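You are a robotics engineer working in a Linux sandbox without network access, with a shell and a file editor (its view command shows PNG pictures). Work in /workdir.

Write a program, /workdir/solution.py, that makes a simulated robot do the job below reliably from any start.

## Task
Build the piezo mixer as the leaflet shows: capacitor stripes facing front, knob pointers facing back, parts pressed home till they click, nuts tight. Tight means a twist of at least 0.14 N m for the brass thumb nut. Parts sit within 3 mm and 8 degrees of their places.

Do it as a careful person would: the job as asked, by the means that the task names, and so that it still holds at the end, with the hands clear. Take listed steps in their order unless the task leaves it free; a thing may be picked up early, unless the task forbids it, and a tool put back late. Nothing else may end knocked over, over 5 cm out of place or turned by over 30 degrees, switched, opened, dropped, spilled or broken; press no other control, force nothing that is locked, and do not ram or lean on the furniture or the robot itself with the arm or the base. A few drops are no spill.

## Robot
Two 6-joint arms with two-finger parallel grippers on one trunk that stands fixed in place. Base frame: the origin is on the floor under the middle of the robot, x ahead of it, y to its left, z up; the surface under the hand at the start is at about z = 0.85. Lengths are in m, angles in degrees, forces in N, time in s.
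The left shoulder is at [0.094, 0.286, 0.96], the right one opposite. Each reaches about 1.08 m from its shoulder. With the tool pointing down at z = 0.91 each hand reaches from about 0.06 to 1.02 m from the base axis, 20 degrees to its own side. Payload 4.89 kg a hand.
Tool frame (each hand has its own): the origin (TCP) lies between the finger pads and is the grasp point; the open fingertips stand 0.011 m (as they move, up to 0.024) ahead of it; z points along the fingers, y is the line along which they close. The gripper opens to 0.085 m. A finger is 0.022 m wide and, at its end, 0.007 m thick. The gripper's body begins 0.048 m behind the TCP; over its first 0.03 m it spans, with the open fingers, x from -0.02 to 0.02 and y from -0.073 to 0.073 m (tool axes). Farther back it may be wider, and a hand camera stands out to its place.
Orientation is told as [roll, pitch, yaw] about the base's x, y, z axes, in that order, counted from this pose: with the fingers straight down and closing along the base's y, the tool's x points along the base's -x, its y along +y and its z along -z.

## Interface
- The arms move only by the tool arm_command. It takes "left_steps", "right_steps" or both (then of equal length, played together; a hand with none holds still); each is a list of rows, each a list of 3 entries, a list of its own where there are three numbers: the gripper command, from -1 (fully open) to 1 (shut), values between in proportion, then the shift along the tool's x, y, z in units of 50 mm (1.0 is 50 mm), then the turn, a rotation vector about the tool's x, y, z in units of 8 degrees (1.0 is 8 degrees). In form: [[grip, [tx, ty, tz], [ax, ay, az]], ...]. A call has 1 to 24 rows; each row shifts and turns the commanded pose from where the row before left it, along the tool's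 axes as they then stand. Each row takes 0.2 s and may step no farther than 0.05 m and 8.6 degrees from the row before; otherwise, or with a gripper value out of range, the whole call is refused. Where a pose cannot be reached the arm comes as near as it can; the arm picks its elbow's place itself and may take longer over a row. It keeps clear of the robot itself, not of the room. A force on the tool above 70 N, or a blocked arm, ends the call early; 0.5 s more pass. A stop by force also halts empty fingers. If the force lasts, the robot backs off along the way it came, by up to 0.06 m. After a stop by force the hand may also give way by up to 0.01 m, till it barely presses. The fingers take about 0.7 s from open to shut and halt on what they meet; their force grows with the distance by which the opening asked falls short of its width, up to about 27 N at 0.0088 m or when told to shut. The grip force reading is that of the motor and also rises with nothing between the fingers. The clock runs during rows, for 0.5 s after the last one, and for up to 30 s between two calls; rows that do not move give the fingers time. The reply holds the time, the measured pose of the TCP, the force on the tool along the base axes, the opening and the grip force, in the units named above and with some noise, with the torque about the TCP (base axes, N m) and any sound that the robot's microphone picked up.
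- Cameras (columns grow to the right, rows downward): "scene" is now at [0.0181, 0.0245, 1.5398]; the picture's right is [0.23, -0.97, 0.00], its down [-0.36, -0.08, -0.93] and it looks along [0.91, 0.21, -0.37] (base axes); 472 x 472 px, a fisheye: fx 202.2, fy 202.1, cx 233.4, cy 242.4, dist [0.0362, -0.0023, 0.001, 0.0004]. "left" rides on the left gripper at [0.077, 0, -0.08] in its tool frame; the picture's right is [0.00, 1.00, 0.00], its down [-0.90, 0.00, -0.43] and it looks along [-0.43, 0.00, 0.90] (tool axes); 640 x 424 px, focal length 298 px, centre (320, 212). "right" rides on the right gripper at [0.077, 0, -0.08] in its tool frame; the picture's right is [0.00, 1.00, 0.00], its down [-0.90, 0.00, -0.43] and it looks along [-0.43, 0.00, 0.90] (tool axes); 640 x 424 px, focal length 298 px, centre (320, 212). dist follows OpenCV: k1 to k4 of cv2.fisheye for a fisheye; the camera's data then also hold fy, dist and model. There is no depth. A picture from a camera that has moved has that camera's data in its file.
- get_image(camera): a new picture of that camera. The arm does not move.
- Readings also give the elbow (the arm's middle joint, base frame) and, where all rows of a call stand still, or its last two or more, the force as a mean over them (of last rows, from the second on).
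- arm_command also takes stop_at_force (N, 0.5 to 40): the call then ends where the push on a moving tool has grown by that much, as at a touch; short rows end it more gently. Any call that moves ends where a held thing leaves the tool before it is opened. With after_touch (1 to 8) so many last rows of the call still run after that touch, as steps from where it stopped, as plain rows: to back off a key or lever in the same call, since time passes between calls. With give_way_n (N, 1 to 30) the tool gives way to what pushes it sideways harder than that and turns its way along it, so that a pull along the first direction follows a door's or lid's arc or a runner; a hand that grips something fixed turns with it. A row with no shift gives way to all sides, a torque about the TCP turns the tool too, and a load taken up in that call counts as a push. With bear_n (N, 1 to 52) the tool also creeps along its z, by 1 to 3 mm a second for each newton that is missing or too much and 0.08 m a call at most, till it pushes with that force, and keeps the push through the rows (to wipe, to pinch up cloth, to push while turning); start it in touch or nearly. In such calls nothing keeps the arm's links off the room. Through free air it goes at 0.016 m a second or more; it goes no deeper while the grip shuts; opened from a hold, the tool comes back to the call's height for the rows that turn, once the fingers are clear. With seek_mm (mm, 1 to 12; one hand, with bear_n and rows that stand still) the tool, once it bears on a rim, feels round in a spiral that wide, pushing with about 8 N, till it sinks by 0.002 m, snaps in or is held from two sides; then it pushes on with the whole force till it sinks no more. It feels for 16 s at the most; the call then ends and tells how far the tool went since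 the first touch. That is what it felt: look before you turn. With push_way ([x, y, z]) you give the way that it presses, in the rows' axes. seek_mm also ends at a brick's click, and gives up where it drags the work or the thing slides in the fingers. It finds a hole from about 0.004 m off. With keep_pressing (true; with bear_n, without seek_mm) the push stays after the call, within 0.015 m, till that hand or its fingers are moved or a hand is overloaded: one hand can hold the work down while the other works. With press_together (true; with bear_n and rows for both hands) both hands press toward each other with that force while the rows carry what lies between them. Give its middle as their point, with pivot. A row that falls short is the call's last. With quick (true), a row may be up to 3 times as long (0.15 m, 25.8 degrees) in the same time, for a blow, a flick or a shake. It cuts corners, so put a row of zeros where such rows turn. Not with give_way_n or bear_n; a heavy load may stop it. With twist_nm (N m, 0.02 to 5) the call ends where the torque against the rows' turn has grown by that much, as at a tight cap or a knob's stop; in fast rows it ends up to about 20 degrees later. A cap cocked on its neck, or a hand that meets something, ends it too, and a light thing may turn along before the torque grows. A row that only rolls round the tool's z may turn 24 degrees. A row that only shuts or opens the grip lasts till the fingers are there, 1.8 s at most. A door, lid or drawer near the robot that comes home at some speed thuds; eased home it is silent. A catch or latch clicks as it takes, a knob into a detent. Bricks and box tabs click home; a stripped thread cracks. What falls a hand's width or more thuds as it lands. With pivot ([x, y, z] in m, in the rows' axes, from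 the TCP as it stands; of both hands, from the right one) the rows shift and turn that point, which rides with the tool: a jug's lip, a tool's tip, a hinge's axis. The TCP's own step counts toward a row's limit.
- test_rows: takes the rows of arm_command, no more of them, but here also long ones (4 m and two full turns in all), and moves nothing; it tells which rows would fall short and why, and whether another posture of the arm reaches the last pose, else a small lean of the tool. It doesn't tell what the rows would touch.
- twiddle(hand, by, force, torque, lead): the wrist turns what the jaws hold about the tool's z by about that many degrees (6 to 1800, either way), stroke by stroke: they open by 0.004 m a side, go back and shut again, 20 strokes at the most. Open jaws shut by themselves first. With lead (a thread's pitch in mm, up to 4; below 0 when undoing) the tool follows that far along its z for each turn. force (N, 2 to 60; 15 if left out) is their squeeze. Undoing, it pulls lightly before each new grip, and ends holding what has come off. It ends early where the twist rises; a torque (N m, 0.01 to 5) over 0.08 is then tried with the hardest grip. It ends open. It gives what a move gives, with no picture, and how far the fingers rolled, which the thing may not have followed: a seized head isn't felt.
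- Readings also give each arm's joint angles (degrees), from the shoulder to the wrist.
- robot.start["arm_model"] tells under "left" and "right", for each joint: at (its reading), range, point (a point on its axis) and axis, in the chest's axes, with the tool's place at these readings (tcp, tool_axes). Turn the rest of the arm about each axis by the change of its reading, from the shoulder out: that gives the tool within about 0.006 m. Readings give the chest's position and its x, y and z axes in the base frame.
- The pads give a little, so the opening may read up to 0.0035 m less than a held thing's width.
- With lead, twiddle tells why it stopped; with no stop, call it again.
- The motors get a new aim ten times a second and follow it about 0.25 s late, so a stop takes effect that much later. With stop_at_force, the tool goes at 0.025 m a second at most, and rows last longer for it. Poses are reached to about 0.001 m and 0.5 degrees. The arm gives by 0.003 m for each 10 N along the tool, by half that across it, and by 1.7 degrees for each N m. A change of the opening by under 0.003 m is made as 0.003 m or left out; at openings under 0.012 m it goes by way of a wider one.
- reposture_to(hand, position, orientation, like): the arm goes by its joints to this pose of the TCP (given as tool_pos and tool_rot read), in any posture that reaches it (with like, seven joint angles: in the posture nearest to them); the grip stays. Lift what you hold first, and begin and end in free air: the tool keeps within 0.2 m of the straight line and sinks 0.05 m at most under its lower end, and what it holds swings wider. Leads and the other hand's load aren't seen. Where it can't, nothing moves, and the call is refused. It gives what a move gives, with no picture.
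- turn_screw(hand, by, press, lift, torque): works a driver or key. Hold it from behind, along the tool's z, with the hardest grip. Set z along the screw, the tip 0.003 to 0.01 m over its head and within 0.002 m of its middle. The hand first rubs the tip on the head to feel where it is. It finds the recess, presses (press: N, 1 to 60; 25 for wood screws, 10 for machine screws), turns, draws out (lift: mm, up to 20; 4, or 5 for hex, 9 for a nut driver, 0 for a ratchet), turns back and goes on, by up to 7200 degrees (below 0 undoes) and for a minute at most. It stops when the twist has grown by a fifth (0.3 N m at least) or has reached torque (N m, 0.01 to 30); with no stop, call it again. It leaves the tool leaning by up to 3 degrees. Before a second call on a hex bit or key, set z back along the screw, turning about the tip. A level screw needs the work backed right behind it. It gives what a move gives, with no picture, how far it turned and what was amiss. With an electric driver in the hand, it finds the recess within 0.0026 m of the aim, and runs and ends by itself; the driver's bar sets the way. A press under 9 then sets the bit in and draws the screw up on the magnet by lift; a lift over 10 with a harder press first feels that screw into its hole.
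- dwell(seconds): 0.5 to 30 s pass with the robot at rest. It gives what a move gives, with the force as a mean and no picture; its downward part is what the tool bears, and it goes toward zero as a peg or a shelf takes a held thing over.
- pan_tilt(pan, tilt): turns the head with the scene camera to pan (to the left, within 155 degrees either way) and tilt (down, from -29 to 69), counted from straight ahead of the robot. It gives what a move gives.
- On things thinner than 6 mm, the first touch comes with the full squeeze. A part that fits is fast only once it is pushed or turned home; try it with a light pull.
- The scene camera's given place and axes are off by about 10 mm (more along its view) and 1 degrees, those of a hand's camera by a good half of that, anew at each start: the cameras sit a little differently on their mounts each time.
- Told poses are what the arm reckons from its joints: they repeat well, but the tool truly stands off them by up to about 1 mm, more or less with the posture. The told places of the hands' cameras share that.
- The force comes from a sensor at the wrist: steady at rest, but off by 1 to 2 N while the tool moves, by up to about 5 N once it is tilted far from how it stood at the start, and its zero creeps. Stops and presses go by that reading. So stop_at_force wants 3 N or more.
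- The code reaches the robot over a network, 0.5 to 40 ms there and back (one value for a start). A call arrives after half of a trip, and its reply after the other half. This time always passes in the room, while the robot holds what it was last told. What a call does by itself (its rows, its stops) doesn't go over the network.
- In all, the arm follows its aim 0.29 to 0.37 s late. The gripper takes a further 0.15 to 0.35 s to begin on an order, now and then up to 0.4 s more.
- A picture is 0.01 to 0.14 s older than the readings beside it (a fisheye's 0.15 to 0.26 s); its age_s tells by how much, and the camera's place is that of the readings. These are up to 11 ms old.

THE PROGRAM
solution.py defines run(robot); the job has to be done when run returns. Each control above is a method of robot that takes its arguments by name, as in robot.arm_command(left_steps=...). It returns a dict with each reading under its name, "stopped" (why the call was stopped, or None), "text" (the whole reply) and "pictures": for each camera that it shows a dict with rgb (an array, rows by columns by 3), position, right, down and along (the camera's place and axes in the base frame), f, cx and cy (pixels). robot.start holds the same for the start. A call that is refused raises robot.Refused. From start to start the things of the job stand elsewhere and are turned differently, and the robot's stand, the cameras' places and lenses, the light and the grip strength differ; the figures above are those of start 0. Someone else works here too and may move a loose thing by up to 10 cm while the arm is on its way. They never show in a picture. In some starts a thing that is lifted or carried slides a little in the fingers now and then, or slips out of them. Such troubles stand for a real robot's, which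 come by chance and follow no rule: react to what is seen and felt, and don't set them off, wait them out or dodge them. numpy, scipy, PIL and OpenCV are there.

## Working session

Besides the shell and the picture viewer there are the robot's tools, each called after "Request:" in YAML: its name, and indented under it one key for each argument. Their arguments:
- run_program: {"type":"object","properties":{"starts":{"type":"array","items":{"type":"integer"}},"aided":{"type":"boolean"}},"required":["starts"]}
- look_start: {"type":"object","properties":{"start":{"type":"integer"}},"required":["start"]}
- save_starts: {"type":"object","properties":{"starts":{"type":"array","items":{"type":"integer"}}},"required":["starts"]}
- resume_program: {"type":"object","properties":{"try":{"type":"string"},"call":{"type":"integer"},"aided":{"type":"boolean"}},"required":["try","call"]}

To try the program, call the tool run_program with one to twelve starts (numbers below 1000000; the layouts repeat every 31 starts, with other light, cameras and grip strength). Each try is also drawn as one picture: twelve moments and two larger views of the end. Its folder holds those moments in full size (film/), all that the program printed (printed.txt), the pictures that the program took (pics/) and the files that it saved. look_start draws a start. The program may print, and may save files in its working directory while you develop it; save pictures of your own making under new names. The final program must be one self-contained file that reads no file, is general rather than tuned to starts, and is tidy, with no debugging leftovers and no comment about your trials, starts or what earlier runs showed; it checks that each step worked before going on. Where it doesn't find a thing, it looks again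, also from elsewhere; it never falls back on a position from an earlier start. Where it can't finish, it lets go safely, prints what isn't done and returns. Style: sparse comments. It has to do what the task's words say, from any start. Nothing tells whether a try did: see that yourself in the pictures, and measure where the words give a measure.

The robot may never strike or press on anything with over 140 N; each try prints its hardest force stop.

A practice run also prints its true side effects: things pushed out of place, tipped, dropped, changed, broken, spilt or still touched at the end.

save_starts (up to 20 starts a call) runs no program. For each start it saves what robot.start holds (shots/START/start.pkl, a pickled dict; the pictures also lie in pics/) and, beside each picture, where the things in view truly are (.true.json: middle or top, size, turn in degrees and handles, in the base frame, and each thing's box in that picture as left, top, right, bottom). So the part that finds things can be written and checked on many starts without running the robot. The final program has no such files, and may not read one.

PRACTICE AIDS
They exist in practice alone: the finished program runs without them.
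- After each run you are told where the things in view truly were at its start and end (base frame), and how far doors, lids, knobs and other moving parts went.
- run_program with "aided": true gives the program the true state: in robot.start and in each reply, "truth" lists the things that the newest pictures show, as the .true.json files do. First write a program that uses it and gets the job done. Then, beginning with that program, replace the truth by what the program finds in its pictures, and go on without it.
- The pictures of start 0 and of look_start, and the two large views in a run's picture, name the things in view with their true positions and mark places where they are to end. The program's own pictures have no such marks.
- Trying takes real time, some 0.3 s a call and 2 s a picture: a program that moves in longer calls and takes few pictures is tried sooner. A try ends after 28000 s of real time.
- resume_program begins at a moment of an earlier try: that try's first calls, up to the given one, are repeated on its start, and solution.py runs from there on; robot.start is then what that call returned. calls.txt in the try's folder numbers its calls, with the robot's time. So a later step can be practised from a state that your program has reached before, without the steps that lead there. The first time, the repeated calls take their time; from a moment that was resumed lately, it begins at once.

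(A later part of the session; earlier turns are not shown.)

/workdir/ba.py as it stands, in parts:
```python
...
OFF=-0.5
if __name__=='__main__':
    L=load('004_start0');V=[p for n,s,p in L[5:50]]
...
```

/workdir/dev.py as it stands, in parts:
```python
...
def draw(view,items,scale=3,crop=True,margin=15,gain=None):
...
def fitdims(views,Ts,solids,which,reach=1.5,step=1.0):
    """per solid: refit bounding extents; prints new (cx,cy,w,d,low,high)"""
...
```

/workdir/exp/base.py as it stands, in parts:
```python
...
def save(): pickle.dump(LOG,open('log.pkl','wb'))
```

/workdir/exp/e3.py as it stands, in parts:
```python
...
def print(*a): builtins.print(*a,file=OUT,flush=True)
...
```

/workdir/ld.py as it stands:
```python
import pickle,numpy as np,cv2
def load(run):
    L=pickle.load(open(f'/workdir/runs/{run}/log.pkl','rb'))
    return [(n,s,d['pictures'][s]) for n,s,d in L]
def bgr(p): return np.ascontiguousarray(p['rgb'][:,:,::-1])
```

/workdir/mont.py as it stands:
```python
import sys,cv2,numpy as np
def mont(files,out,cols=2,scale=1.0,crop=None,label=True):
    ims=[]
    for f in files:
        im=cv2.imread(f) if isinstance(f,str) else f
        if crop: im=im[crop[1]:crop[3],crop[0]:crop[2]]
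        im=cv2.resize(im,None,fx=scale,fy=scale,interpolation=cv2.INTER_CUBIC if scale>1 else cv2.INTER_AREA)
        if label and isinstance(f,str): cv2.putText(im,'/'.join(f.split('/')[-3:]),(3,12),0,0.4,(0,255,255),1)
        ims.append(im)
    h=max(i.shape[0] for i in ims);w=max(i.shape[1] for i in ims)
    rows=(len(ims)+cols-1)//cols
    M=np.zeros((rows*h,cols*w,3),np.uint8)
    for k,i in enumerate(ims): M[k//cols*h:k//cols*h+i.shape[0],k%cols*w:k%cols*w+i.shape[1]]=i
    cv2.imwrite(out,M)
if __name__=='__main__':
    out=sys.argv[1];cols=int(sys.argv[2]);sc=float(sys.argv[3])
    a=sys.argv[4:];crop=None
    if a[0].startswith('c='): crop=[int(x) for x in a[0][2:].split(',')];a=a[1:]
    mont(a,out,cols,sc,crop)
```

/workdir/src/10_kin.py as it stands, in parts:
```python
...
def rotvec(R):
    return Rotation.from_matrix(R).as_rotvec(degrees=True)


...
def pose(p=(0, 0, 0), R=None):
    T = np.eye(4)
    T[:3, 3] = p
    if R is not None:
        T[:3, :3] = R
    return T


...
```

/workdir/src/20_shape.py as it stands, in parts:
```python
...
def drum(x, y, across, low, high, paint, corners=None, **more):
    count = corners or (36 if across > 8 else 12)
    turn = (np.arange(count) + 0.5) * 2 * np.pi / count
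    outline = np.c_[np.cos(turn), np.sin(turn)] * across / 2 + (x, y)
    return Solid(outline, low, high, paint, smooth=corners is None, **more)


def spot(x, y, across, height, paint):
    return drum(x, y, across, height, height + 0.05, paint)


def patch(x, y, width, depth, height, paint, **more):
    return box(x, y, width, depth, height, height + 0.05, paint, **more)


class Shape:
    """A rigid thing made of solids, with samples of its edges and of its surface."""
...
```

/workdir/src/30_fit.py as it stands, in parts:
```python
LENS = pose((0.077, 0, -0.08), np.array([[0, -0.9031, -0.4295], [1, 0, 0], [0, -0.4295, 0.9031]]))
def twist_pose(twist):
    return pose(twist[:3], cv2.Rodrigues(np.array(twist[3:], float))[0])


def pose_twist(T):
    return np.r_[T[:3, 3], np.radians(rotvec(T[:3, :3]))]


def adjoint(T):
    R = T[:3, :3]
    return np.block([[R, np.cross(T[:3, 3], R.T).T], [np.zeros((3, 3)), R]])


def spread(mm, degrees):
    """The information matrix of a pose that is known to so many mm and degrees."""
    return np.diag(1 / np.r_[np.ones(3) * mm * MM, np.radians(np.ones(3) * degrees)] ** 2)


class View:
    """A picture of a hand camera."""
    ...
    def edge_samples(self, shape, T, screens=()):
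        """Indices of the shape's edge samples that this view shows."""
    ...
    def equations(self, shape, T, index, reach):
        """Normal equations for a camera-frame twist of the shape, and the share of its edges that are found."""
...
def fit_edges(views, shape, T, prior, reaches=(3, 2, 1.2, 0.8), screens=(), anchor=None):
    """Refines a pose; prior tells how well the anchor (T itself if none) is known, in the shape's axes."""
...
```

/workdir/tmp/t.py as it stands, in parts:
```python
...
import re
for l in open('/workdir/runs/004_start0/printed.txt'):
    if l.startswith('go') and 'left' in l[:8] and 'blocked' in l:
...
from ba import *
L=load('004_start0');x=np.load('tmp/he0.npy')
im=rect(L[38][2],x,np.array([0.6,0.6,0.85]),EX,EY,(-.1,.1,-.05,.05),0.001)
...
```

View /workdir/tmp/a.png

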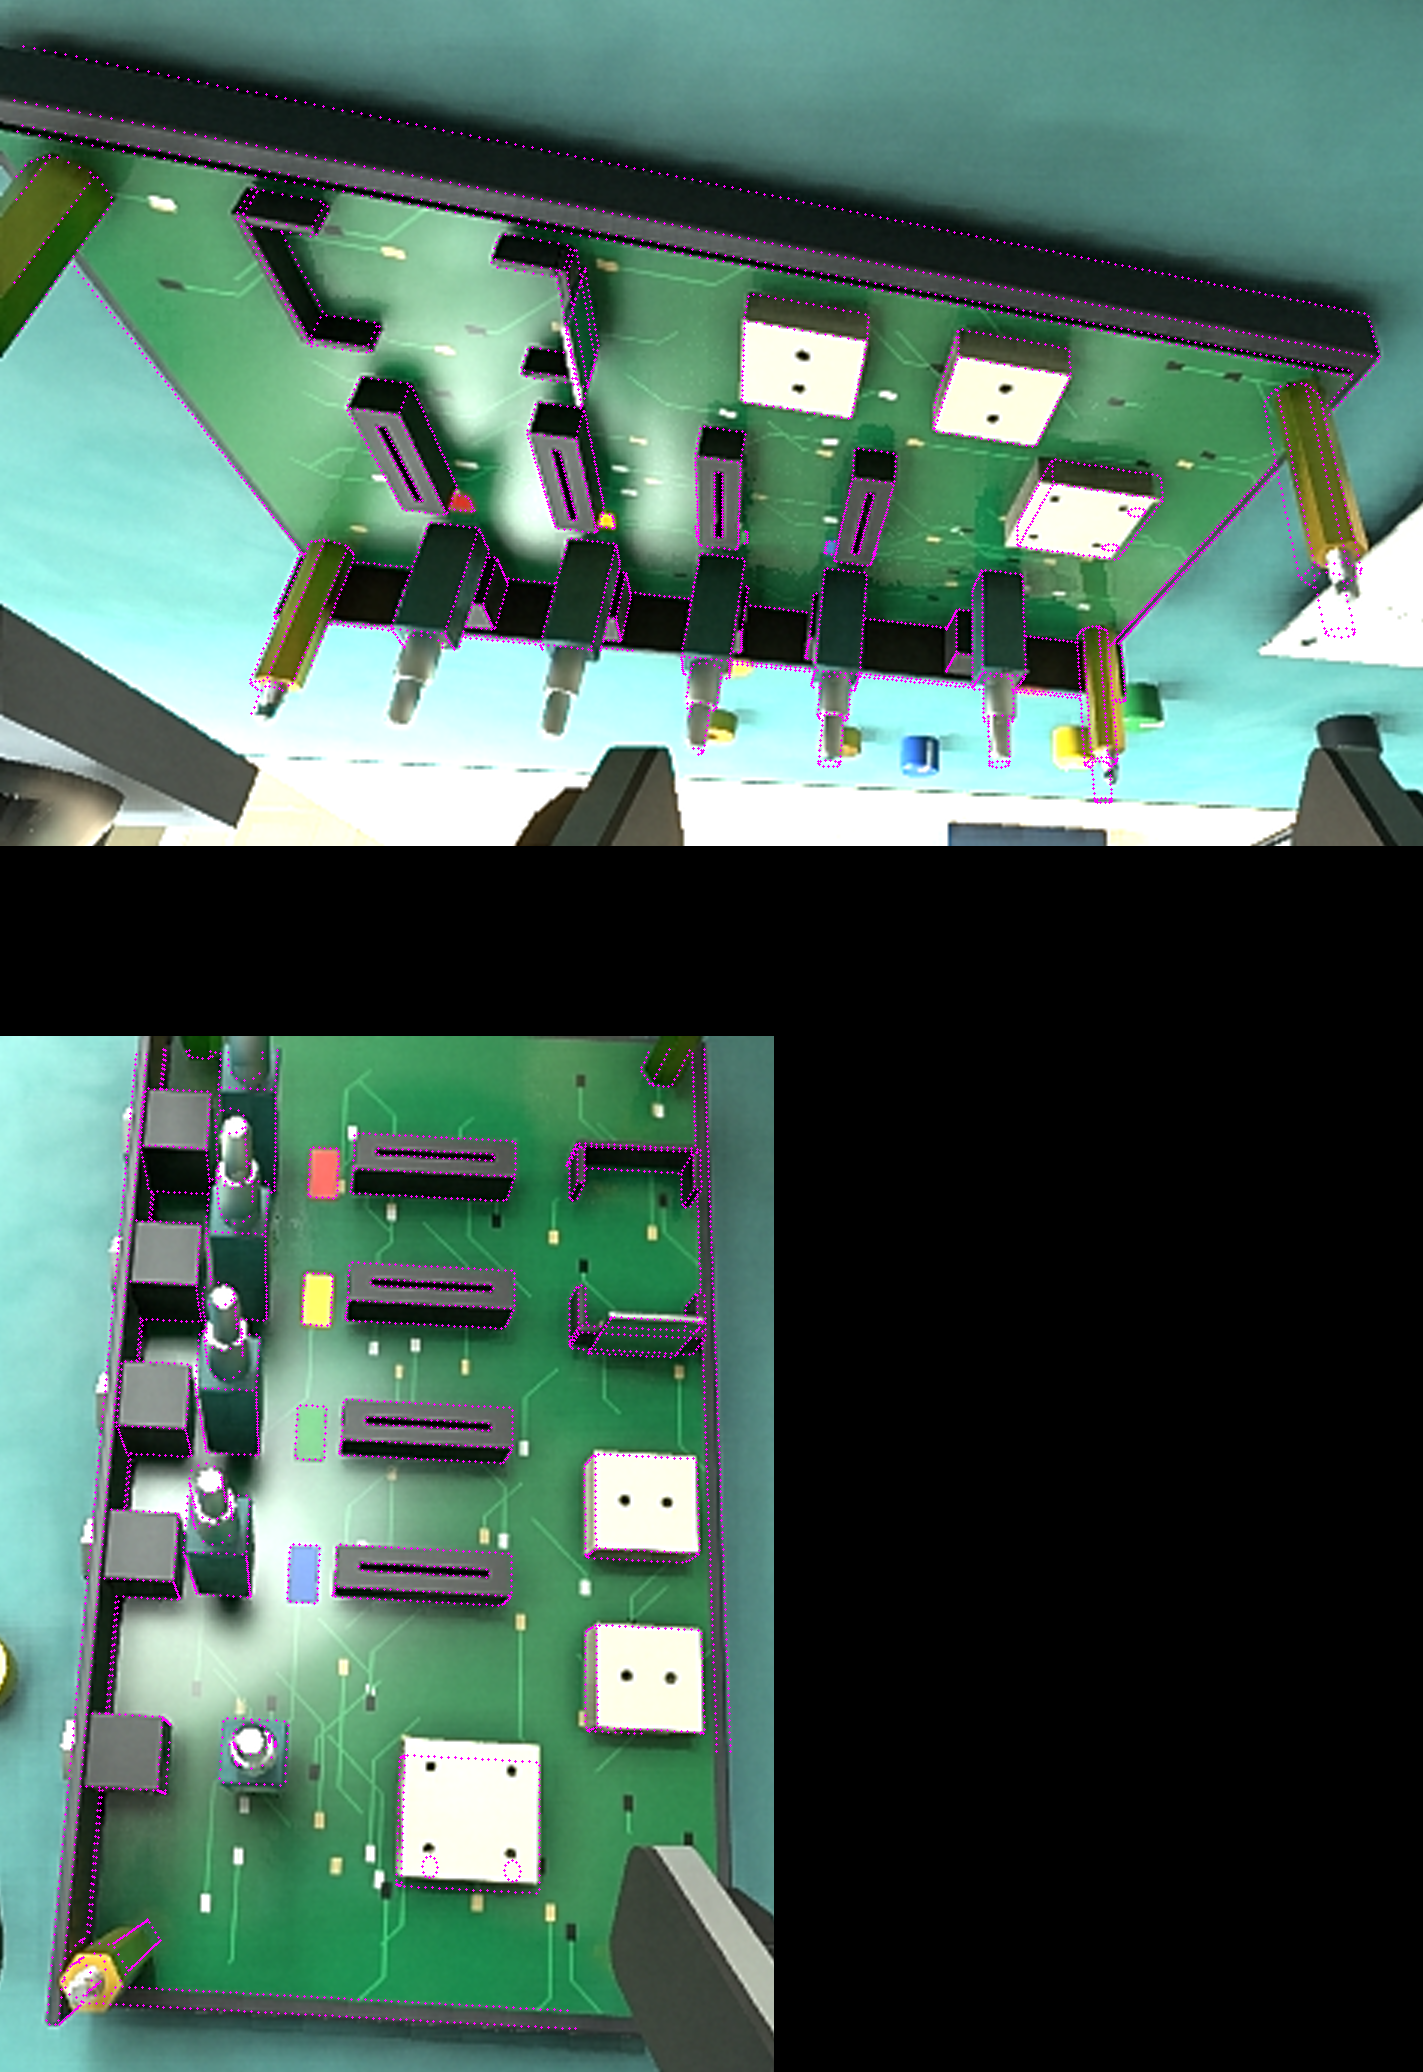

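```bash
cd /workdir; cat > src/25_parts.py <<'E'


# Shapes in mm. The chassis' x runs to the mixer's right, its y to the back; z starts at the table.
COLOURS = ("red", "yellow", "green", "blue")
CHANNEL_X = dict(zip(COLOURS, (-78, -42, -6, 30)))
BOARD, SOCKET_TOP, SLOT_TOP, POST_TOP, STUD_TOP, SHAFT_TOP = 16, 23, 25, 60, 70, 72
CAP_SOCKETS = ((10, 52), (52, 52))
MODULE_SOCKET = (84, 12)
BATTERY_BAY = (-60, 52)
POSTS = ((-118, -63), (118, -63), (118, 63), (-118, 63))
SHAFTS = {**{c: (x, -46) for c, x in CHANNEL_X.items()}, "black": (76, -36)}
ON_SIDE = pose(R=rot(EY, 90))


def chassis_solids():
    solids = [box(0, 0, 260, 150, 0, 14, "black"), box(0, 0, 252, 142, 14, BOARD, "board"),
              box(0, -73.5, 260, 3, 14, 35, "black")]
    for colour, x in CHANNEL_X.items():
        solids += [box(x, 0, 10, 40, BOARD, SLOT_TOP, "black"), patch(x, -27.5, 14, 7, BOARD + 0.3, colour),
                   patch(x, 0, 1.8, 30, SLOT_TOP, "black")]
    for x, y in CAP_SOCKETS:
        solids += [box(x, y, 24, 24, BOARD, SOCKET_TOP, "white")]
        solids += [spot(x, y + dy, 2.5, SOCKET_TOP, "black") for dy in (-5, 5)]
    x, y = MODULE_SOCKET
    solids += [box(x, y, 30, 30, BOARD, SOCKET_TOP, "white")]
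    solids += [spot(x + dx, y + dy, 2.5, SOCKET_TOP, "black") for dx in (-9, 9) for dy in (-9, 9)]
    x, y = BATTERY_BAY
    for end in (-1, 1):
        solids += [box(x + 25.8 * end, y, 2, 31, BOARD, 23, "black")]
        solids += [box(x + 20 * end, y + dy, 12, 2, BOARD, 23, "black") for dy in (-14.6, 14.6)]
    solids += [box(x + 28, y, 1.2, 22, BOARD, 32, "steel")]
    for x, y in POSTS:
        solids += [drum(x, y, 11, BOARD, POST_TOP, "brass", 6), drum(x, y, 4.5, POST_TOP, STUD_TOP, "steel")]
    for x, y in SHAFTS.values():
        solids += [box(x, y, 13, 13, BOARD, 49, "teal"), drum(x, y, 8, 49, 60, "steel"),
                   drum(x, y, 5.6, 60, SHAFT_TOP, "steel"), box(x, -64, 16, 16, BOARD, 32, "black")]
    return solids


def panel_solids():
    solids = [box(0, 0, 260, 150, 0, 2, "grey"), box(0, 10, 54, 34, 2, 21, "black"),
              patch(0, 10, 48, 28, 21, "cream")]
    solids += [spot(x, y, 7, 2, "black") for x, y in POSTS]
    solids += [spot(x, y, 10, 2, "black") for x, y in SHAFTS.values()]
    return solids + [patch(x, -66, 20, 6, 2, colour) for colour, x in CHANNEL_X.items()]


def battery_solids():
    return [box(-7, 0, 32, 26, 0, 17, "teal"), box(16, 0, 14, 26, 0, 17, "white"),
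            box(24.5, 0, 3, 18, 5.5, 11.5, "steel", seen=False)]


def capacitor_solids():
    """The stripe faces -y; z starts at the can's foot."""
    return [drum(0, 0, 21, 0, 25, "purple"), box(0, -10.2, 9, 1.6, 0, 25.2, "white"), spot(0, 0, 17, 25, "steel"),
            drum(0, -5, 1.8, -7, 0, "steel", seen=False), drum(0, 5, 1.8, -7, 0, "steel", seen=False)]


def module_solids():
    pins = [drum(x, y, 1.8, -6, 0, "brass", seen=False) for x in (-9, 9) for y in (-9, 9)]
    return [box(0, 0, 28, 28, 0, 18, "orange"), *pins]


def card_solids(colour):
    """The faces lie along x; z starts at the collar's foot."""
    return [box(0, 0, 12, 35, 5.5, 27, colour), box(0, 0, 10, 40, 0, 3, "black"),
            box(0, 0, 1.6, 39, 3, 28, "board"), box(0, 0, 1.6, 29, -8, 0, "contacts")]


def nut_solids():
    return [drum(0, 0, 20, 0, 10, "brass"), spot(0, 0, 5, 10, "black")]


def knob_solids(colour):
    """The pointer faces +y."""
    across = 28 if colour == "black" else 19
    return [drum(0, 0, across, 0, 16, colour), patch(0, across / 4, 2.4, across / 2, 16, "white"),
            box(0, across / 2, 2.4, 0.8, 4, 16, "white", seen=False)]


def finger_reach(opening):
    """How far the fingertips stand ahead of the TCP."""
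    return (math.sqrt(57.5**2 - (opening / MM / 2 - 5.5) ** 2) - 33) * MM
E
cat >> src/30_fit.py <<'E'


def loosened(H, g, play):
    """Normal equations once a pose error with the information play is allowed for."""
    keep = np.eye(6) - H @ np.linalg.inv(H + play)
    return keep @ H, keep @ g
E
cat > tmp/g.py <<'E'
exec(open('/workdir/dev.py').read())
L=load('004_start0');L2=load('005_start0');M=twist_pose(np.load('tmp/he0.npy'))
def views(P,M):
    V=[View(p,M) for n,s,p in P]
    for v in V: v.screens=[(GR,v.told@inv(LENS))]
    return V
GR=Shape([box(0,s*62,44,44,-80,13,'black') for s in (-1,1)],50,50)
FLAT=spread([50,50,5],[.01,.01,20])
def calib(V,sh,T,M):
    Ts=[fit_edges([v],sh,T,spread(3,.7),(3,2,1.2,.8))[0] for v in V]
    Z=[]
    for v,t in zip(V,Ts):
        h,_,_=v.equations(sh,t,v.edge_samples(sh,t),.8);Z.append((inv(v.camera)@t,loosened(h,np.zeros(6),spread(.5,.05))[0]))
    for it in range(5):
        H=np.zeros((12,12));g=np.zeros(12);H[9,9]=H[10,10]=1e14;R=[]
        for v,(z,h) in zip(V,Z):
            pr=inv(v.told@M)@T;r=pose_twist(z@inv(pr));J=np.c_[-np.eye(6),adjoint(pr)];H+=J.T@h@J;g+=J.T@h@r
            R.append(pose_twist(inv(T)@v.told@M@z))
        d=np.linalg.solve(H,g);M=M@twist_pose(d[:6]);T=T@twist_pose(d[6:])
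    R=np.array(R);print('resid mm',R[:,:3].std(0)/MM,np.degrees(R[:,3:].std(0)),'M',M[:3,3]/MM,rotvec(M[:3,:3]),'T',T[:3,3]/MM,rotvec(T[:3,:3]))
    return T,M
if __name__=='__main__':
  V=views(L[5:30]+L2[6:12],M)
  S=chassis_solids();sh=Shape(S,1.5,20);T0=pose((0.6428,0.1805,0.85),rot(EZ,-2.8))
  T0,M=calib(V,sh,T0,M);np.save('tmp/M0.npy',M)
  V=views(L[5:30]+L2[6:12],M)
  Ts=[fit_edges([v],sh,T0,spread(.5,.05),(2,1.2))[0] for v in V]
  fitdims(V,Ts,S,[0,1,2,3,5,12,*range(15,44),57,58,59])
  S=panel_solids();sh=Shape(S,1.5,20);V=views(L2[0:6],M);T=pose((0.899,0.227,0.862),rot(EZ,-90))
  T,q=fit_edges(V,sh,T,FLAT,(6,4,2,1));print(T[:3,3]/MM,rotvec(T[:3,:3]),q)
  Ts=[fit_edges([v],sh,T,spread(.5,.05),(2,1.2))[0] for v in V]
  fitdims(V,Ts,S,range(len(S)),3)
  mont([draw(V[i],[(Shape(S,1.5,20),Ts[i])],2,gain=1.2) for i in (0,2)],'tmp/a.png',2)
E
time python3 tmp/g.py
```

```text
resid mm [0.66 0.64 0.85] [0.31 0.41 0.14] M [-6.28 -0.   -8.48] [ 0.25  0.72 -0.62] T [642.08 180.07 851.09] [ 0.   -0.   -2.61]
0 black c [1.3 0.7] s [259.1 148.5] z 0.8 13.5 n 5269
1 board c [0.4 0.2] s [253.9 140.7] z 13.8 15.7 n 7264
2 black c [  1.4 -73.5] s [259.2   2.5] z 13.6 34.1 n 3359
3 black c [-78.    0.2] s [10.1 40.2] z 16.2 25.0 n 2257
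5 black c [-78.    0.2] s [ 1.8 29.8] z 25.1 25.1 n 1182
12 black c [30.2  0.1] s [10.  40.3] z 15.9 24.7 n 1863
15 white c [10.1 52.3] s [24.  24.1] z 16.2 23.6 n 2732
16 black c [10.1 47.3] s [2.3 2.3] z 23.5 23.5 n 231
17 black c [10.1 57.3] s [2.3 2.3] z 23.5 23.6 n 244
18 white c [52.3 52.3] s [23.9 24.1] z 15.9 23.4 n 2206
19 black c [52.2 47.3] s [2.3 2.3] z 23.3 23.4 n 165
20 black c [52.2 57.3] s [2.2 2.2] z 23.3 23.4 n 166
21 white c [84.3 12.2] s [30.1 30.1] z 15.8 23.5 n 1756
22 black c [75.2  3. ] s [2.  2.1] z 23.1 23.1 n 0
23 black c [75.2 21.1] s [2.1 2.1] z 23.1 23.2 n 0
24 black c [93.3  3. ] s [2.  2.2] z 23.3 23.3 n 87
25 black c [93.3 21.1] s [2.  2.1] z 23.3 23.3 n 91
26 black c [-85.9  52.3] s [ 1.8 31.1] z 16.2 22.8 n 1293
27 black c [-80.3  37.6] s [12.4  1.8] z 16.1 22.6 n 645
28 black c [-80.4  67.1] s [12.7  1.7] z 16.1 22.7 n 715
29 black c [-34.2  52.2] s [ 2.1 31.2] z 16.2 22.4 n 1018
30 black c [-39.5  37.5] s [12.6  1.7] z 16.1 22.5 n 657
31 black c [-39.5  67. ] s [12.5  1.8] z 16.1 22.6 n 705
32 steel c [-32.4  52.3] s [ 1.5 21.5] z 15.8 31.8 n 1149
33 brass c [-118.3  -62.8] s [ 9.8 11.3] z 16.3 60.0 n 378
34 steel c [-117.8  -63.1] s [3.4 3.8] z 59.6 69.4 n 70
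35 brass c [118.7 -61.9] s [ 9.7 11.1] z 15.8 59.6 n 735
36 steel c [118.1 -62.7] s [3.  3.2] z 59.5 70.1 n 64
37 brass c [119.   62.5] s [ 9.4 11. ] z 15.9 58.7 n 1480
38 steel c [118.2  62.9] s [4.2 4.3] z 59.4 69.4 n 197
39 brass c [-118.    62.8] s [ 9.3 10.9] z 15.5 60.0 n 701
40 steel c [-117.9   63.2] s [3.6 4.5] z 60.1 69.8 n 215
41 teal c [-78.  -45.9] s [12.7 12.9] z 16.3 48.0 n 1540
42 steel c [-78.  -45.9] s [8.3 8.2] z 47.8 60.8 n 390
43 steel c [-77.9 -46. ] s [5.5 5.7] z 60.2 71.7 n 245
57 teal c [ 76.1 -36. ] s [12.6 12.8] z 15.8 48.0 n 855
58 steel c [ 76. -36.] s [7.9 8.6] z 48.1 60.5 n 219
59 steel c [ 76.1 -36. ] s [4.8 6. ] z 60.1 71.8 n 153
[899.56 228.34 860.45] [  0.     0.01 -89.82] 0.6881100625489068
0 grey c [0.7 0.1] s [261.1 150.7] z 1.4 1.5 n 4664
1 black c [0.3 6.8] s [52.3 29.4] z 1.6 21.9 n 918
2 cream c [0.3 7.8] s [48.3 28.4] z 20.8 20.8 n 0
3 black c [-116.8  -62.3] s [6.1 6. ] z 1.8 1.9 n 106
4 black c [117.8 -62.1] s [6.  5.8] z 2.0 2.1 n 127
5 black c [117.5  62.1] s [6.  5.4] z 1.7 1.8 n 80
6 black c [-117.    62.2] s [6.1 5.7] z 1.5 1.6 n 109
7 black c [-79.7 -46.2] s [10.8 10.7] z 1.8 1.8 n 166
8 black c [-43.5 -46.2] s [10.7 10.5] z 1.7 1.8 n 194
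9 black c [ -7.5 -46.1] s [10.6 10.4] z 1.8 1.8 n 201
10 black c [ 28.7 -46.1] s [10.5 10.3] z 1.7 1.8 n 188
11 black c [ 74.9 -36.1] s [10.  10.1] z 1.6 1.7 n 185
12 red c [-79.6 -66.1] s [20.   6.1] z 2.3 2.3 n 247
13 yellow c [-43.5 -66. ] s [20.6  6.3] z 2.3 2.4 n 240
14 green c [ -7.4 -66. ] s [20.1  6.1] z 2.3 2.4 n 275
15 blue c [ 28.8 -66. ] s [20.   6.2] z 2.3 2.4 n 272
real	0m18.712s
user	0m19.085s
sys	0m0.540s
```

View /workdir/tmp/a.png

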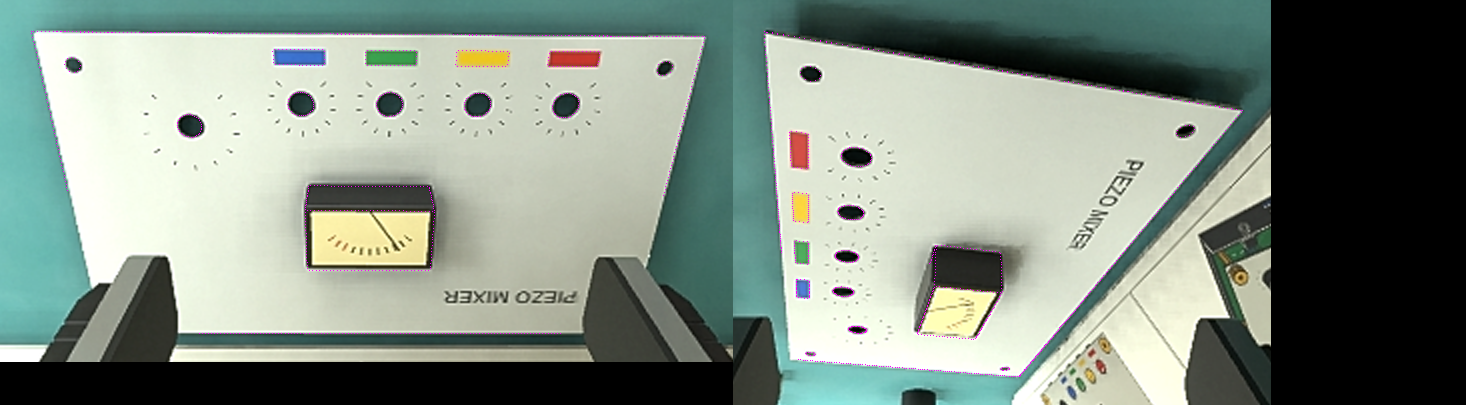

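```bash
cd /workdir; python3 - <<'E'
import re
s=open('src/25_parts.py').read()
s=s.replace('(-78, -42, -6, 30)','(-80, -44, -8, 28)').replace('((10, 52), (52, 52))','((8, 52), (50, 52))').replace('(84, 12)','(82, 12)').replace('(-60, 52)','(-62, 52)')
s=s.replace('((-118, -63), (118, -63), (118, 63), (-118, 63))','((-117, -62), (117, -62), (117, 62), (-117, 62))').replace('(76, -36)','(74, -36)')
s=s.replace('16, 23, 25, 60, 70, 72','16, 23.5, 25, 60, 70, 72').replace('BOARD, 49, "teal"','BOARD, 48, "teal"').replace('8, 49, 60','8, 48, 60.5').replace('5.6, 60,','5.8, 60.5,').replace('2.5, SOCKET','2.3, SOCKET')
s=s.replace('BOARD, 23, "black"','BOARD, 22.7, "black"').replace('x + 28, y, 1.2','x + 27.6, y, 1.4').replace('14, 35, "black"','14, 34.5, "black"')
s=s.replace('''box(0, 0, 260, 150, 0, 2, "grey"), box(0, 10, 54, 34, 2, 21, "black"),
              patch(0, 10, 48, 28, 21, "cream")''','''box(0, 0, 260, 150, 0, 2, "grey"), box(0, 7, 52, 30, 2, 21.5, "black"),
              patch(0, 7, 47, 25, 21.5, "cream")''').replace('spot(x, y, 7, 2','spot(x, y, 6, 2').replace('spot(x, y, 10, 2','spot(x, y, 10.4, 2').replace('20, 6, 2, colour','20, 6, 2.4, colour')
open('src/25_parts.py','w').write(s)
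s=open('tmp/g.py').read().replace('0.6428,0.1805','0.6445,0.1802').replace('[0,1,2,3,5,12,*range(15,44),57,58,59]','[0,1,2,3,15,21,26,29,*range(32,44),59]')
open('tmp/g.py','w').write(s)
E
python3 tmp/g.py; python3 tmp/g.py | head -1
cat > tmp/g2.py <<'E'
__name__='x';exec(open('/workdir/tmp/g.py').read())
M=np.load('tmp/M0.npy');ims=[]
def part(name,S,idx,T,prior,which,LL=L,M=M):
    V=views([LL[i] for i in idx],M);sh=Shape(S,.7,20)
    T,q=fit_edges(V,sh,T,prior,(5,4,3,2,1));print(name,T[:3,3]/MM,rotvec(T[:3,:3]),q)
    Ts=[fit_edges([v],sh,T,spread(.03,.03),(2,1.2))[0] for v in V]
    fitdims(V,Ts,S,which,1.5,.7)
    for v,t in list(zip(V,Ts))[:4]:
        im=draw(v,[(Shape(S,1.5,20),t)],5,gain=1.4,margin=8);k=330/max(im.shape);ims.append(cv2.resize(im,None,fx=k,fy=k,interpolation=cv2.INTER_AREA))
part('bat',battery_solids(),range(30,34),pose((.571,.449,.851),rot(EZ,-119)),spread(20,[.01,.01,20]),[0,1])
part('mod',module_solids(),range(38,42),pose((.528,.385,.857),rot(EZ,-73)),spread(20,[.01,.01,20]),[0])
R=rot(EZ,-16)@rot(EX,-90)@rot(EZ,90)
part('card',card_solids('yellow'),range(42,46),pose(np.array((.582,.313,.857))-R@EZ*.01,R),spread(20,[20,.01,.01]),[0,1,2,3])
part('cap',capacitor_solids(),range(46,50),pose((.719,.518,.865),rot(EZ,-90)),spread(20,[.01,.01,20]),[0,1,2])
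mont(ims,'tmp/a.png',4)
E
python3 tmp/g2.py
```

```text
resid mm [0.35 0.39 0.3 ] [0.22 0.26 0.08] M [-5.12 -0.24 -8.05] [ 0.17  0.48 -0.33] T [644.16 180.13 850.86] [ 0.   -0.   -2.96]
0 black c [-0.   0.4] s [260. 149.] z 1.5 13.6 n 7421
1 board c [0.1 0.1] s [250.8 140.7] z 13.9 16.0 n 8863
2 black c [ -0.1 -73.6] s [259.7   2.5] z 13.7 34.0 n 4450
3 black c [-80.1   0.1] s [10.1 40.1] z 16.2 25.0 n 2535
15 white c [ 8.1 52.2] s [24.  24.1] z 16.4 23.7 n 3051
21 white c [82.2 12.1] s [30.2 30.1] z 16.0 23.9 n 2382
26 black c [-88.   52.2] s [ 1.8 31. ] z 16.3 22.8 n 1423
29 black c [-36.2  52.1] s [ 2.1 31.1] z 16.4 22.5 n 1016
32 steel c [-34.6  52.2] s [ 1.5 21.6] z 16.1 31.6 n 1321
33 brass c [-117.2  -62. ] s [ 9.7 11.1] z 16.3 58.4 n 2044
34 steel c [-117.   -61.9] s [4.  4.3] z 58.7 69.4 n 172
35 brass c [117.  -61.9] s [ 9.6 11.2] z 16.0 59.6 n 928
36 steel c [117.1 -61.9] s [4.7 4.1] z 59.5 69.7 n 82
37 brass c [117.3  62.2] s [ 9.5 11.1] z 16.0 59.0 n 1763
38 steel c [117.2  62.2] s [4.6 4.1] z 59.1 69.4 n 188
39 brass c [-117.2   62.1] s [ 9.6 11.2] z 16.2 58.2 n 2586
40 steel c [-117.1   62.1] s [4.5 4.4] z 58.5 69.9 n 356
41 teal c [-80.1 -46. ] s [12.7 12.8] z 16.4 47.9 n 1595
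42 steel c [-80.  -45.9] s [8.4 8. ] z 47.6 61.0 n 362
43 steel c [-80. -46.] s [5.4 5.8] z 60.6 71.4 n 238
59 steel c [ 74.1 -36.1] s [4.8 6. ] z 60.3 71.8 n 191
[899.68 228.05 860.41] [ -0.     0.   -90.06] 0.7991765327131602
0 grey c [0.6 0.2] s [260.9 150.5] z 1.5 1.6 n 4820
1 black c [0.2 6.5] s [52.1 29.1] z 1.6 22.0 n 978
2 cream c [-0.   6.4] s [48.  26.2] z 21.1 21.2 n 0
3 black c [-117.   -62.1] s [6.1 6. ] z 1.9 2.0 n 111
4 black c [117.3 -62.1] s [6.1 5.8] z 1.9 2.0 n 133
5 black c [117.3  61.9] s [5.8 5.3] z 1.8 1.9 n 67
6 black c [-117.    62.1] s [6.1 5.7] z 1.8 1.8 n 110
7 black c [-80. -46.] s [10.8 10.7] z 1.9 2.0 n 167
8 black c [-43.9 -46.1] s [10.7 10.5] z 1.9 1.9 n 199
9 black c [ -7.9 -46. ] s [10.7 10.4] z 1.9 1.9 n 206
10 black c [ 28.2 -46.1] s [10.6 10.3] z 1.8 1.8 n 193
11 black c [ 74.3 -36.1] s [10.4 10.1] z 1.7 1.8 n 191
12 red c [-80.  -65.9] s [19.9  6.1] z 2.5 2.6 n 251
13 yellow c [-44.  -65.9] s [20.5  6.2] z 2.5 2.6 n 247
14 green c [ -8.  -65.9] s [20.1  6.1] z 2.5 2.5 n 277
15 blue c [ 28.2 -65.9] s [20.   6.2] z 2.5 2.5 n 277
resid mm [0.35 0.39 0.3 ] [0.22 0.26 0.08] M [-5.12 -0.24 -8.05] [ 0.17  0.48 -0.33] T [644.16 180.13 850.86] [ 0.   -0.   -2.96]
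bat [572.86 450.71 848.74] [  -0.     -0.   -119.18] 0.674860389048529
0 teal c [-6.9 -0. ] s [31.8 26. ] z 0.6 16.9 n 444
1 white c [15.9 -0.1] s [13.7 26.1] z 0.9 16.9 n 395
mod [528.59 385.12 854.01] [  0.     0.   -73.24] 0.6378323287587125
0 orange c [ 0. -0.] s [27.7 27.7] z 2.1 18.1 n 534
card [579.91 304.64 855.09] [-58.22  75.67  58.22] 0.46775647013774785
0 yellow c [ 0.2 -0.3] s [11.2 34. ] z 5.9 27.2 n 464
1 black c [-0.  -0.1] s [10.  39.5] z -0.4 2.9 n 125
2 board c [0.1 0.7] s [ 1.3 38.1] z 2.8 28.0 n 137
3 contacts c [ 0.  -0.1] s [ 0.9 29.3] z -7.6 0.1 n 137
cap [719.84 518.55 862.98] [ -0.    -0.   -83.56] 0.6290822172069986
0 purple c [-0. -0.] s [21.3 21. ] z 0.2 24.6 n 287
1 white c [ -0.1 -10.4] s [9.3 0.5] z 0.4 25.8 n 227
2 steel c [-0.  -0.1] s [17.2 16.9] z 25.1 25.1 n 222
```

View /workdir/tmp/a.png

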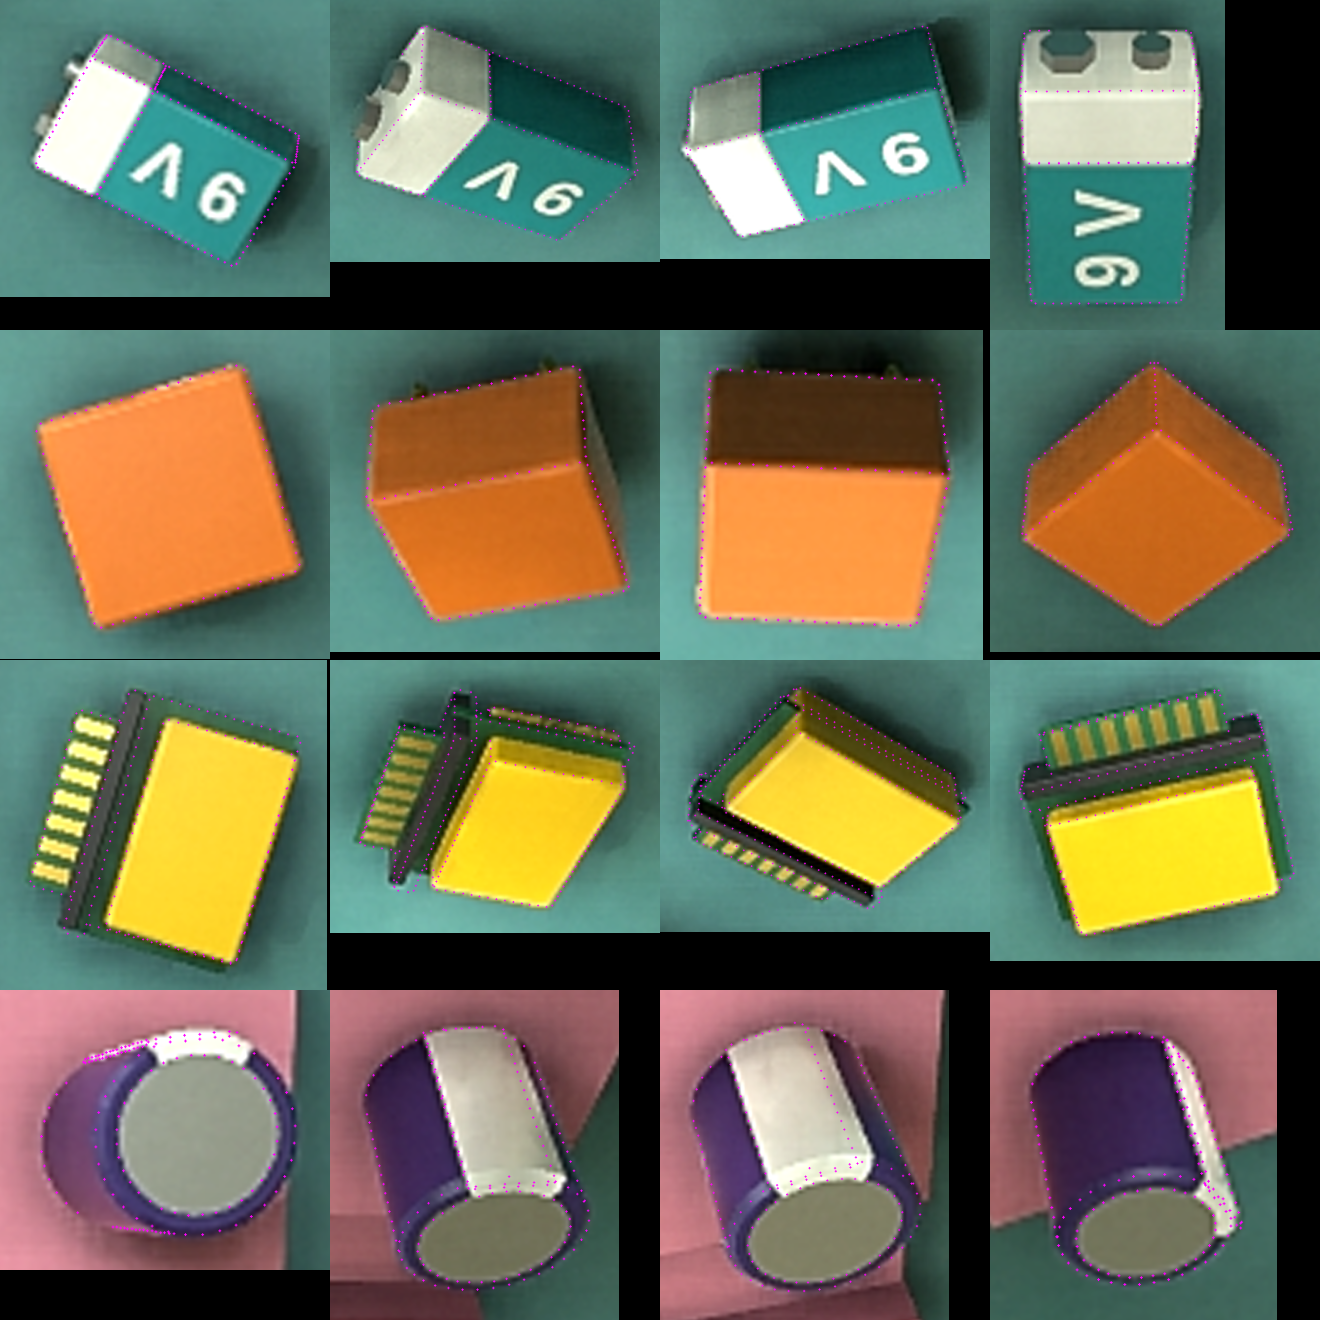

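```bash
cd /workdir; cat >> src/25_parts.py <<'E'


def fingertip_solids(opening):
    half, tip = opening / MM / 2, finger_reach(opening) / MM
    return [box(0, s * (half + 2), 22, 4, tip - 37.5, tip, "pad") for s in (-1, 1)]
E
cat > tmp/g2.py <<'E'
__name__='x';exec(open('/workdir/tmp/g.py').read())
M=np.load('tmp/M0.npy');ims=[]
R=pickle.load(open('runs/005_start0/log.pkl','rb'))
for i in (19,21,22):
    v=View(L2[i][2],M);w=R[i][2]['hands']['left_gripper_width'];S=fingertip_solids(w);sh=Shape(S,1,20);T=v.told@inv(LENS)
    print(w,finger_reach(w))
    im=draw(v,[(sh,T)],4,gain=2,margin=12);ims.append(im)
mont([ims[0],np.hstack([cv2.resize(i,None,fx=500/i.shape[0],fy=500/i.shape[0])[:499] for i in ims[1:]])],'tmp/a.png',1)
E
python3 tmp/g2.py
```

```text
0.0852 0.010929944229420549
0.0424 0.02231509739664209
0.0211 0.02427780983941338
```

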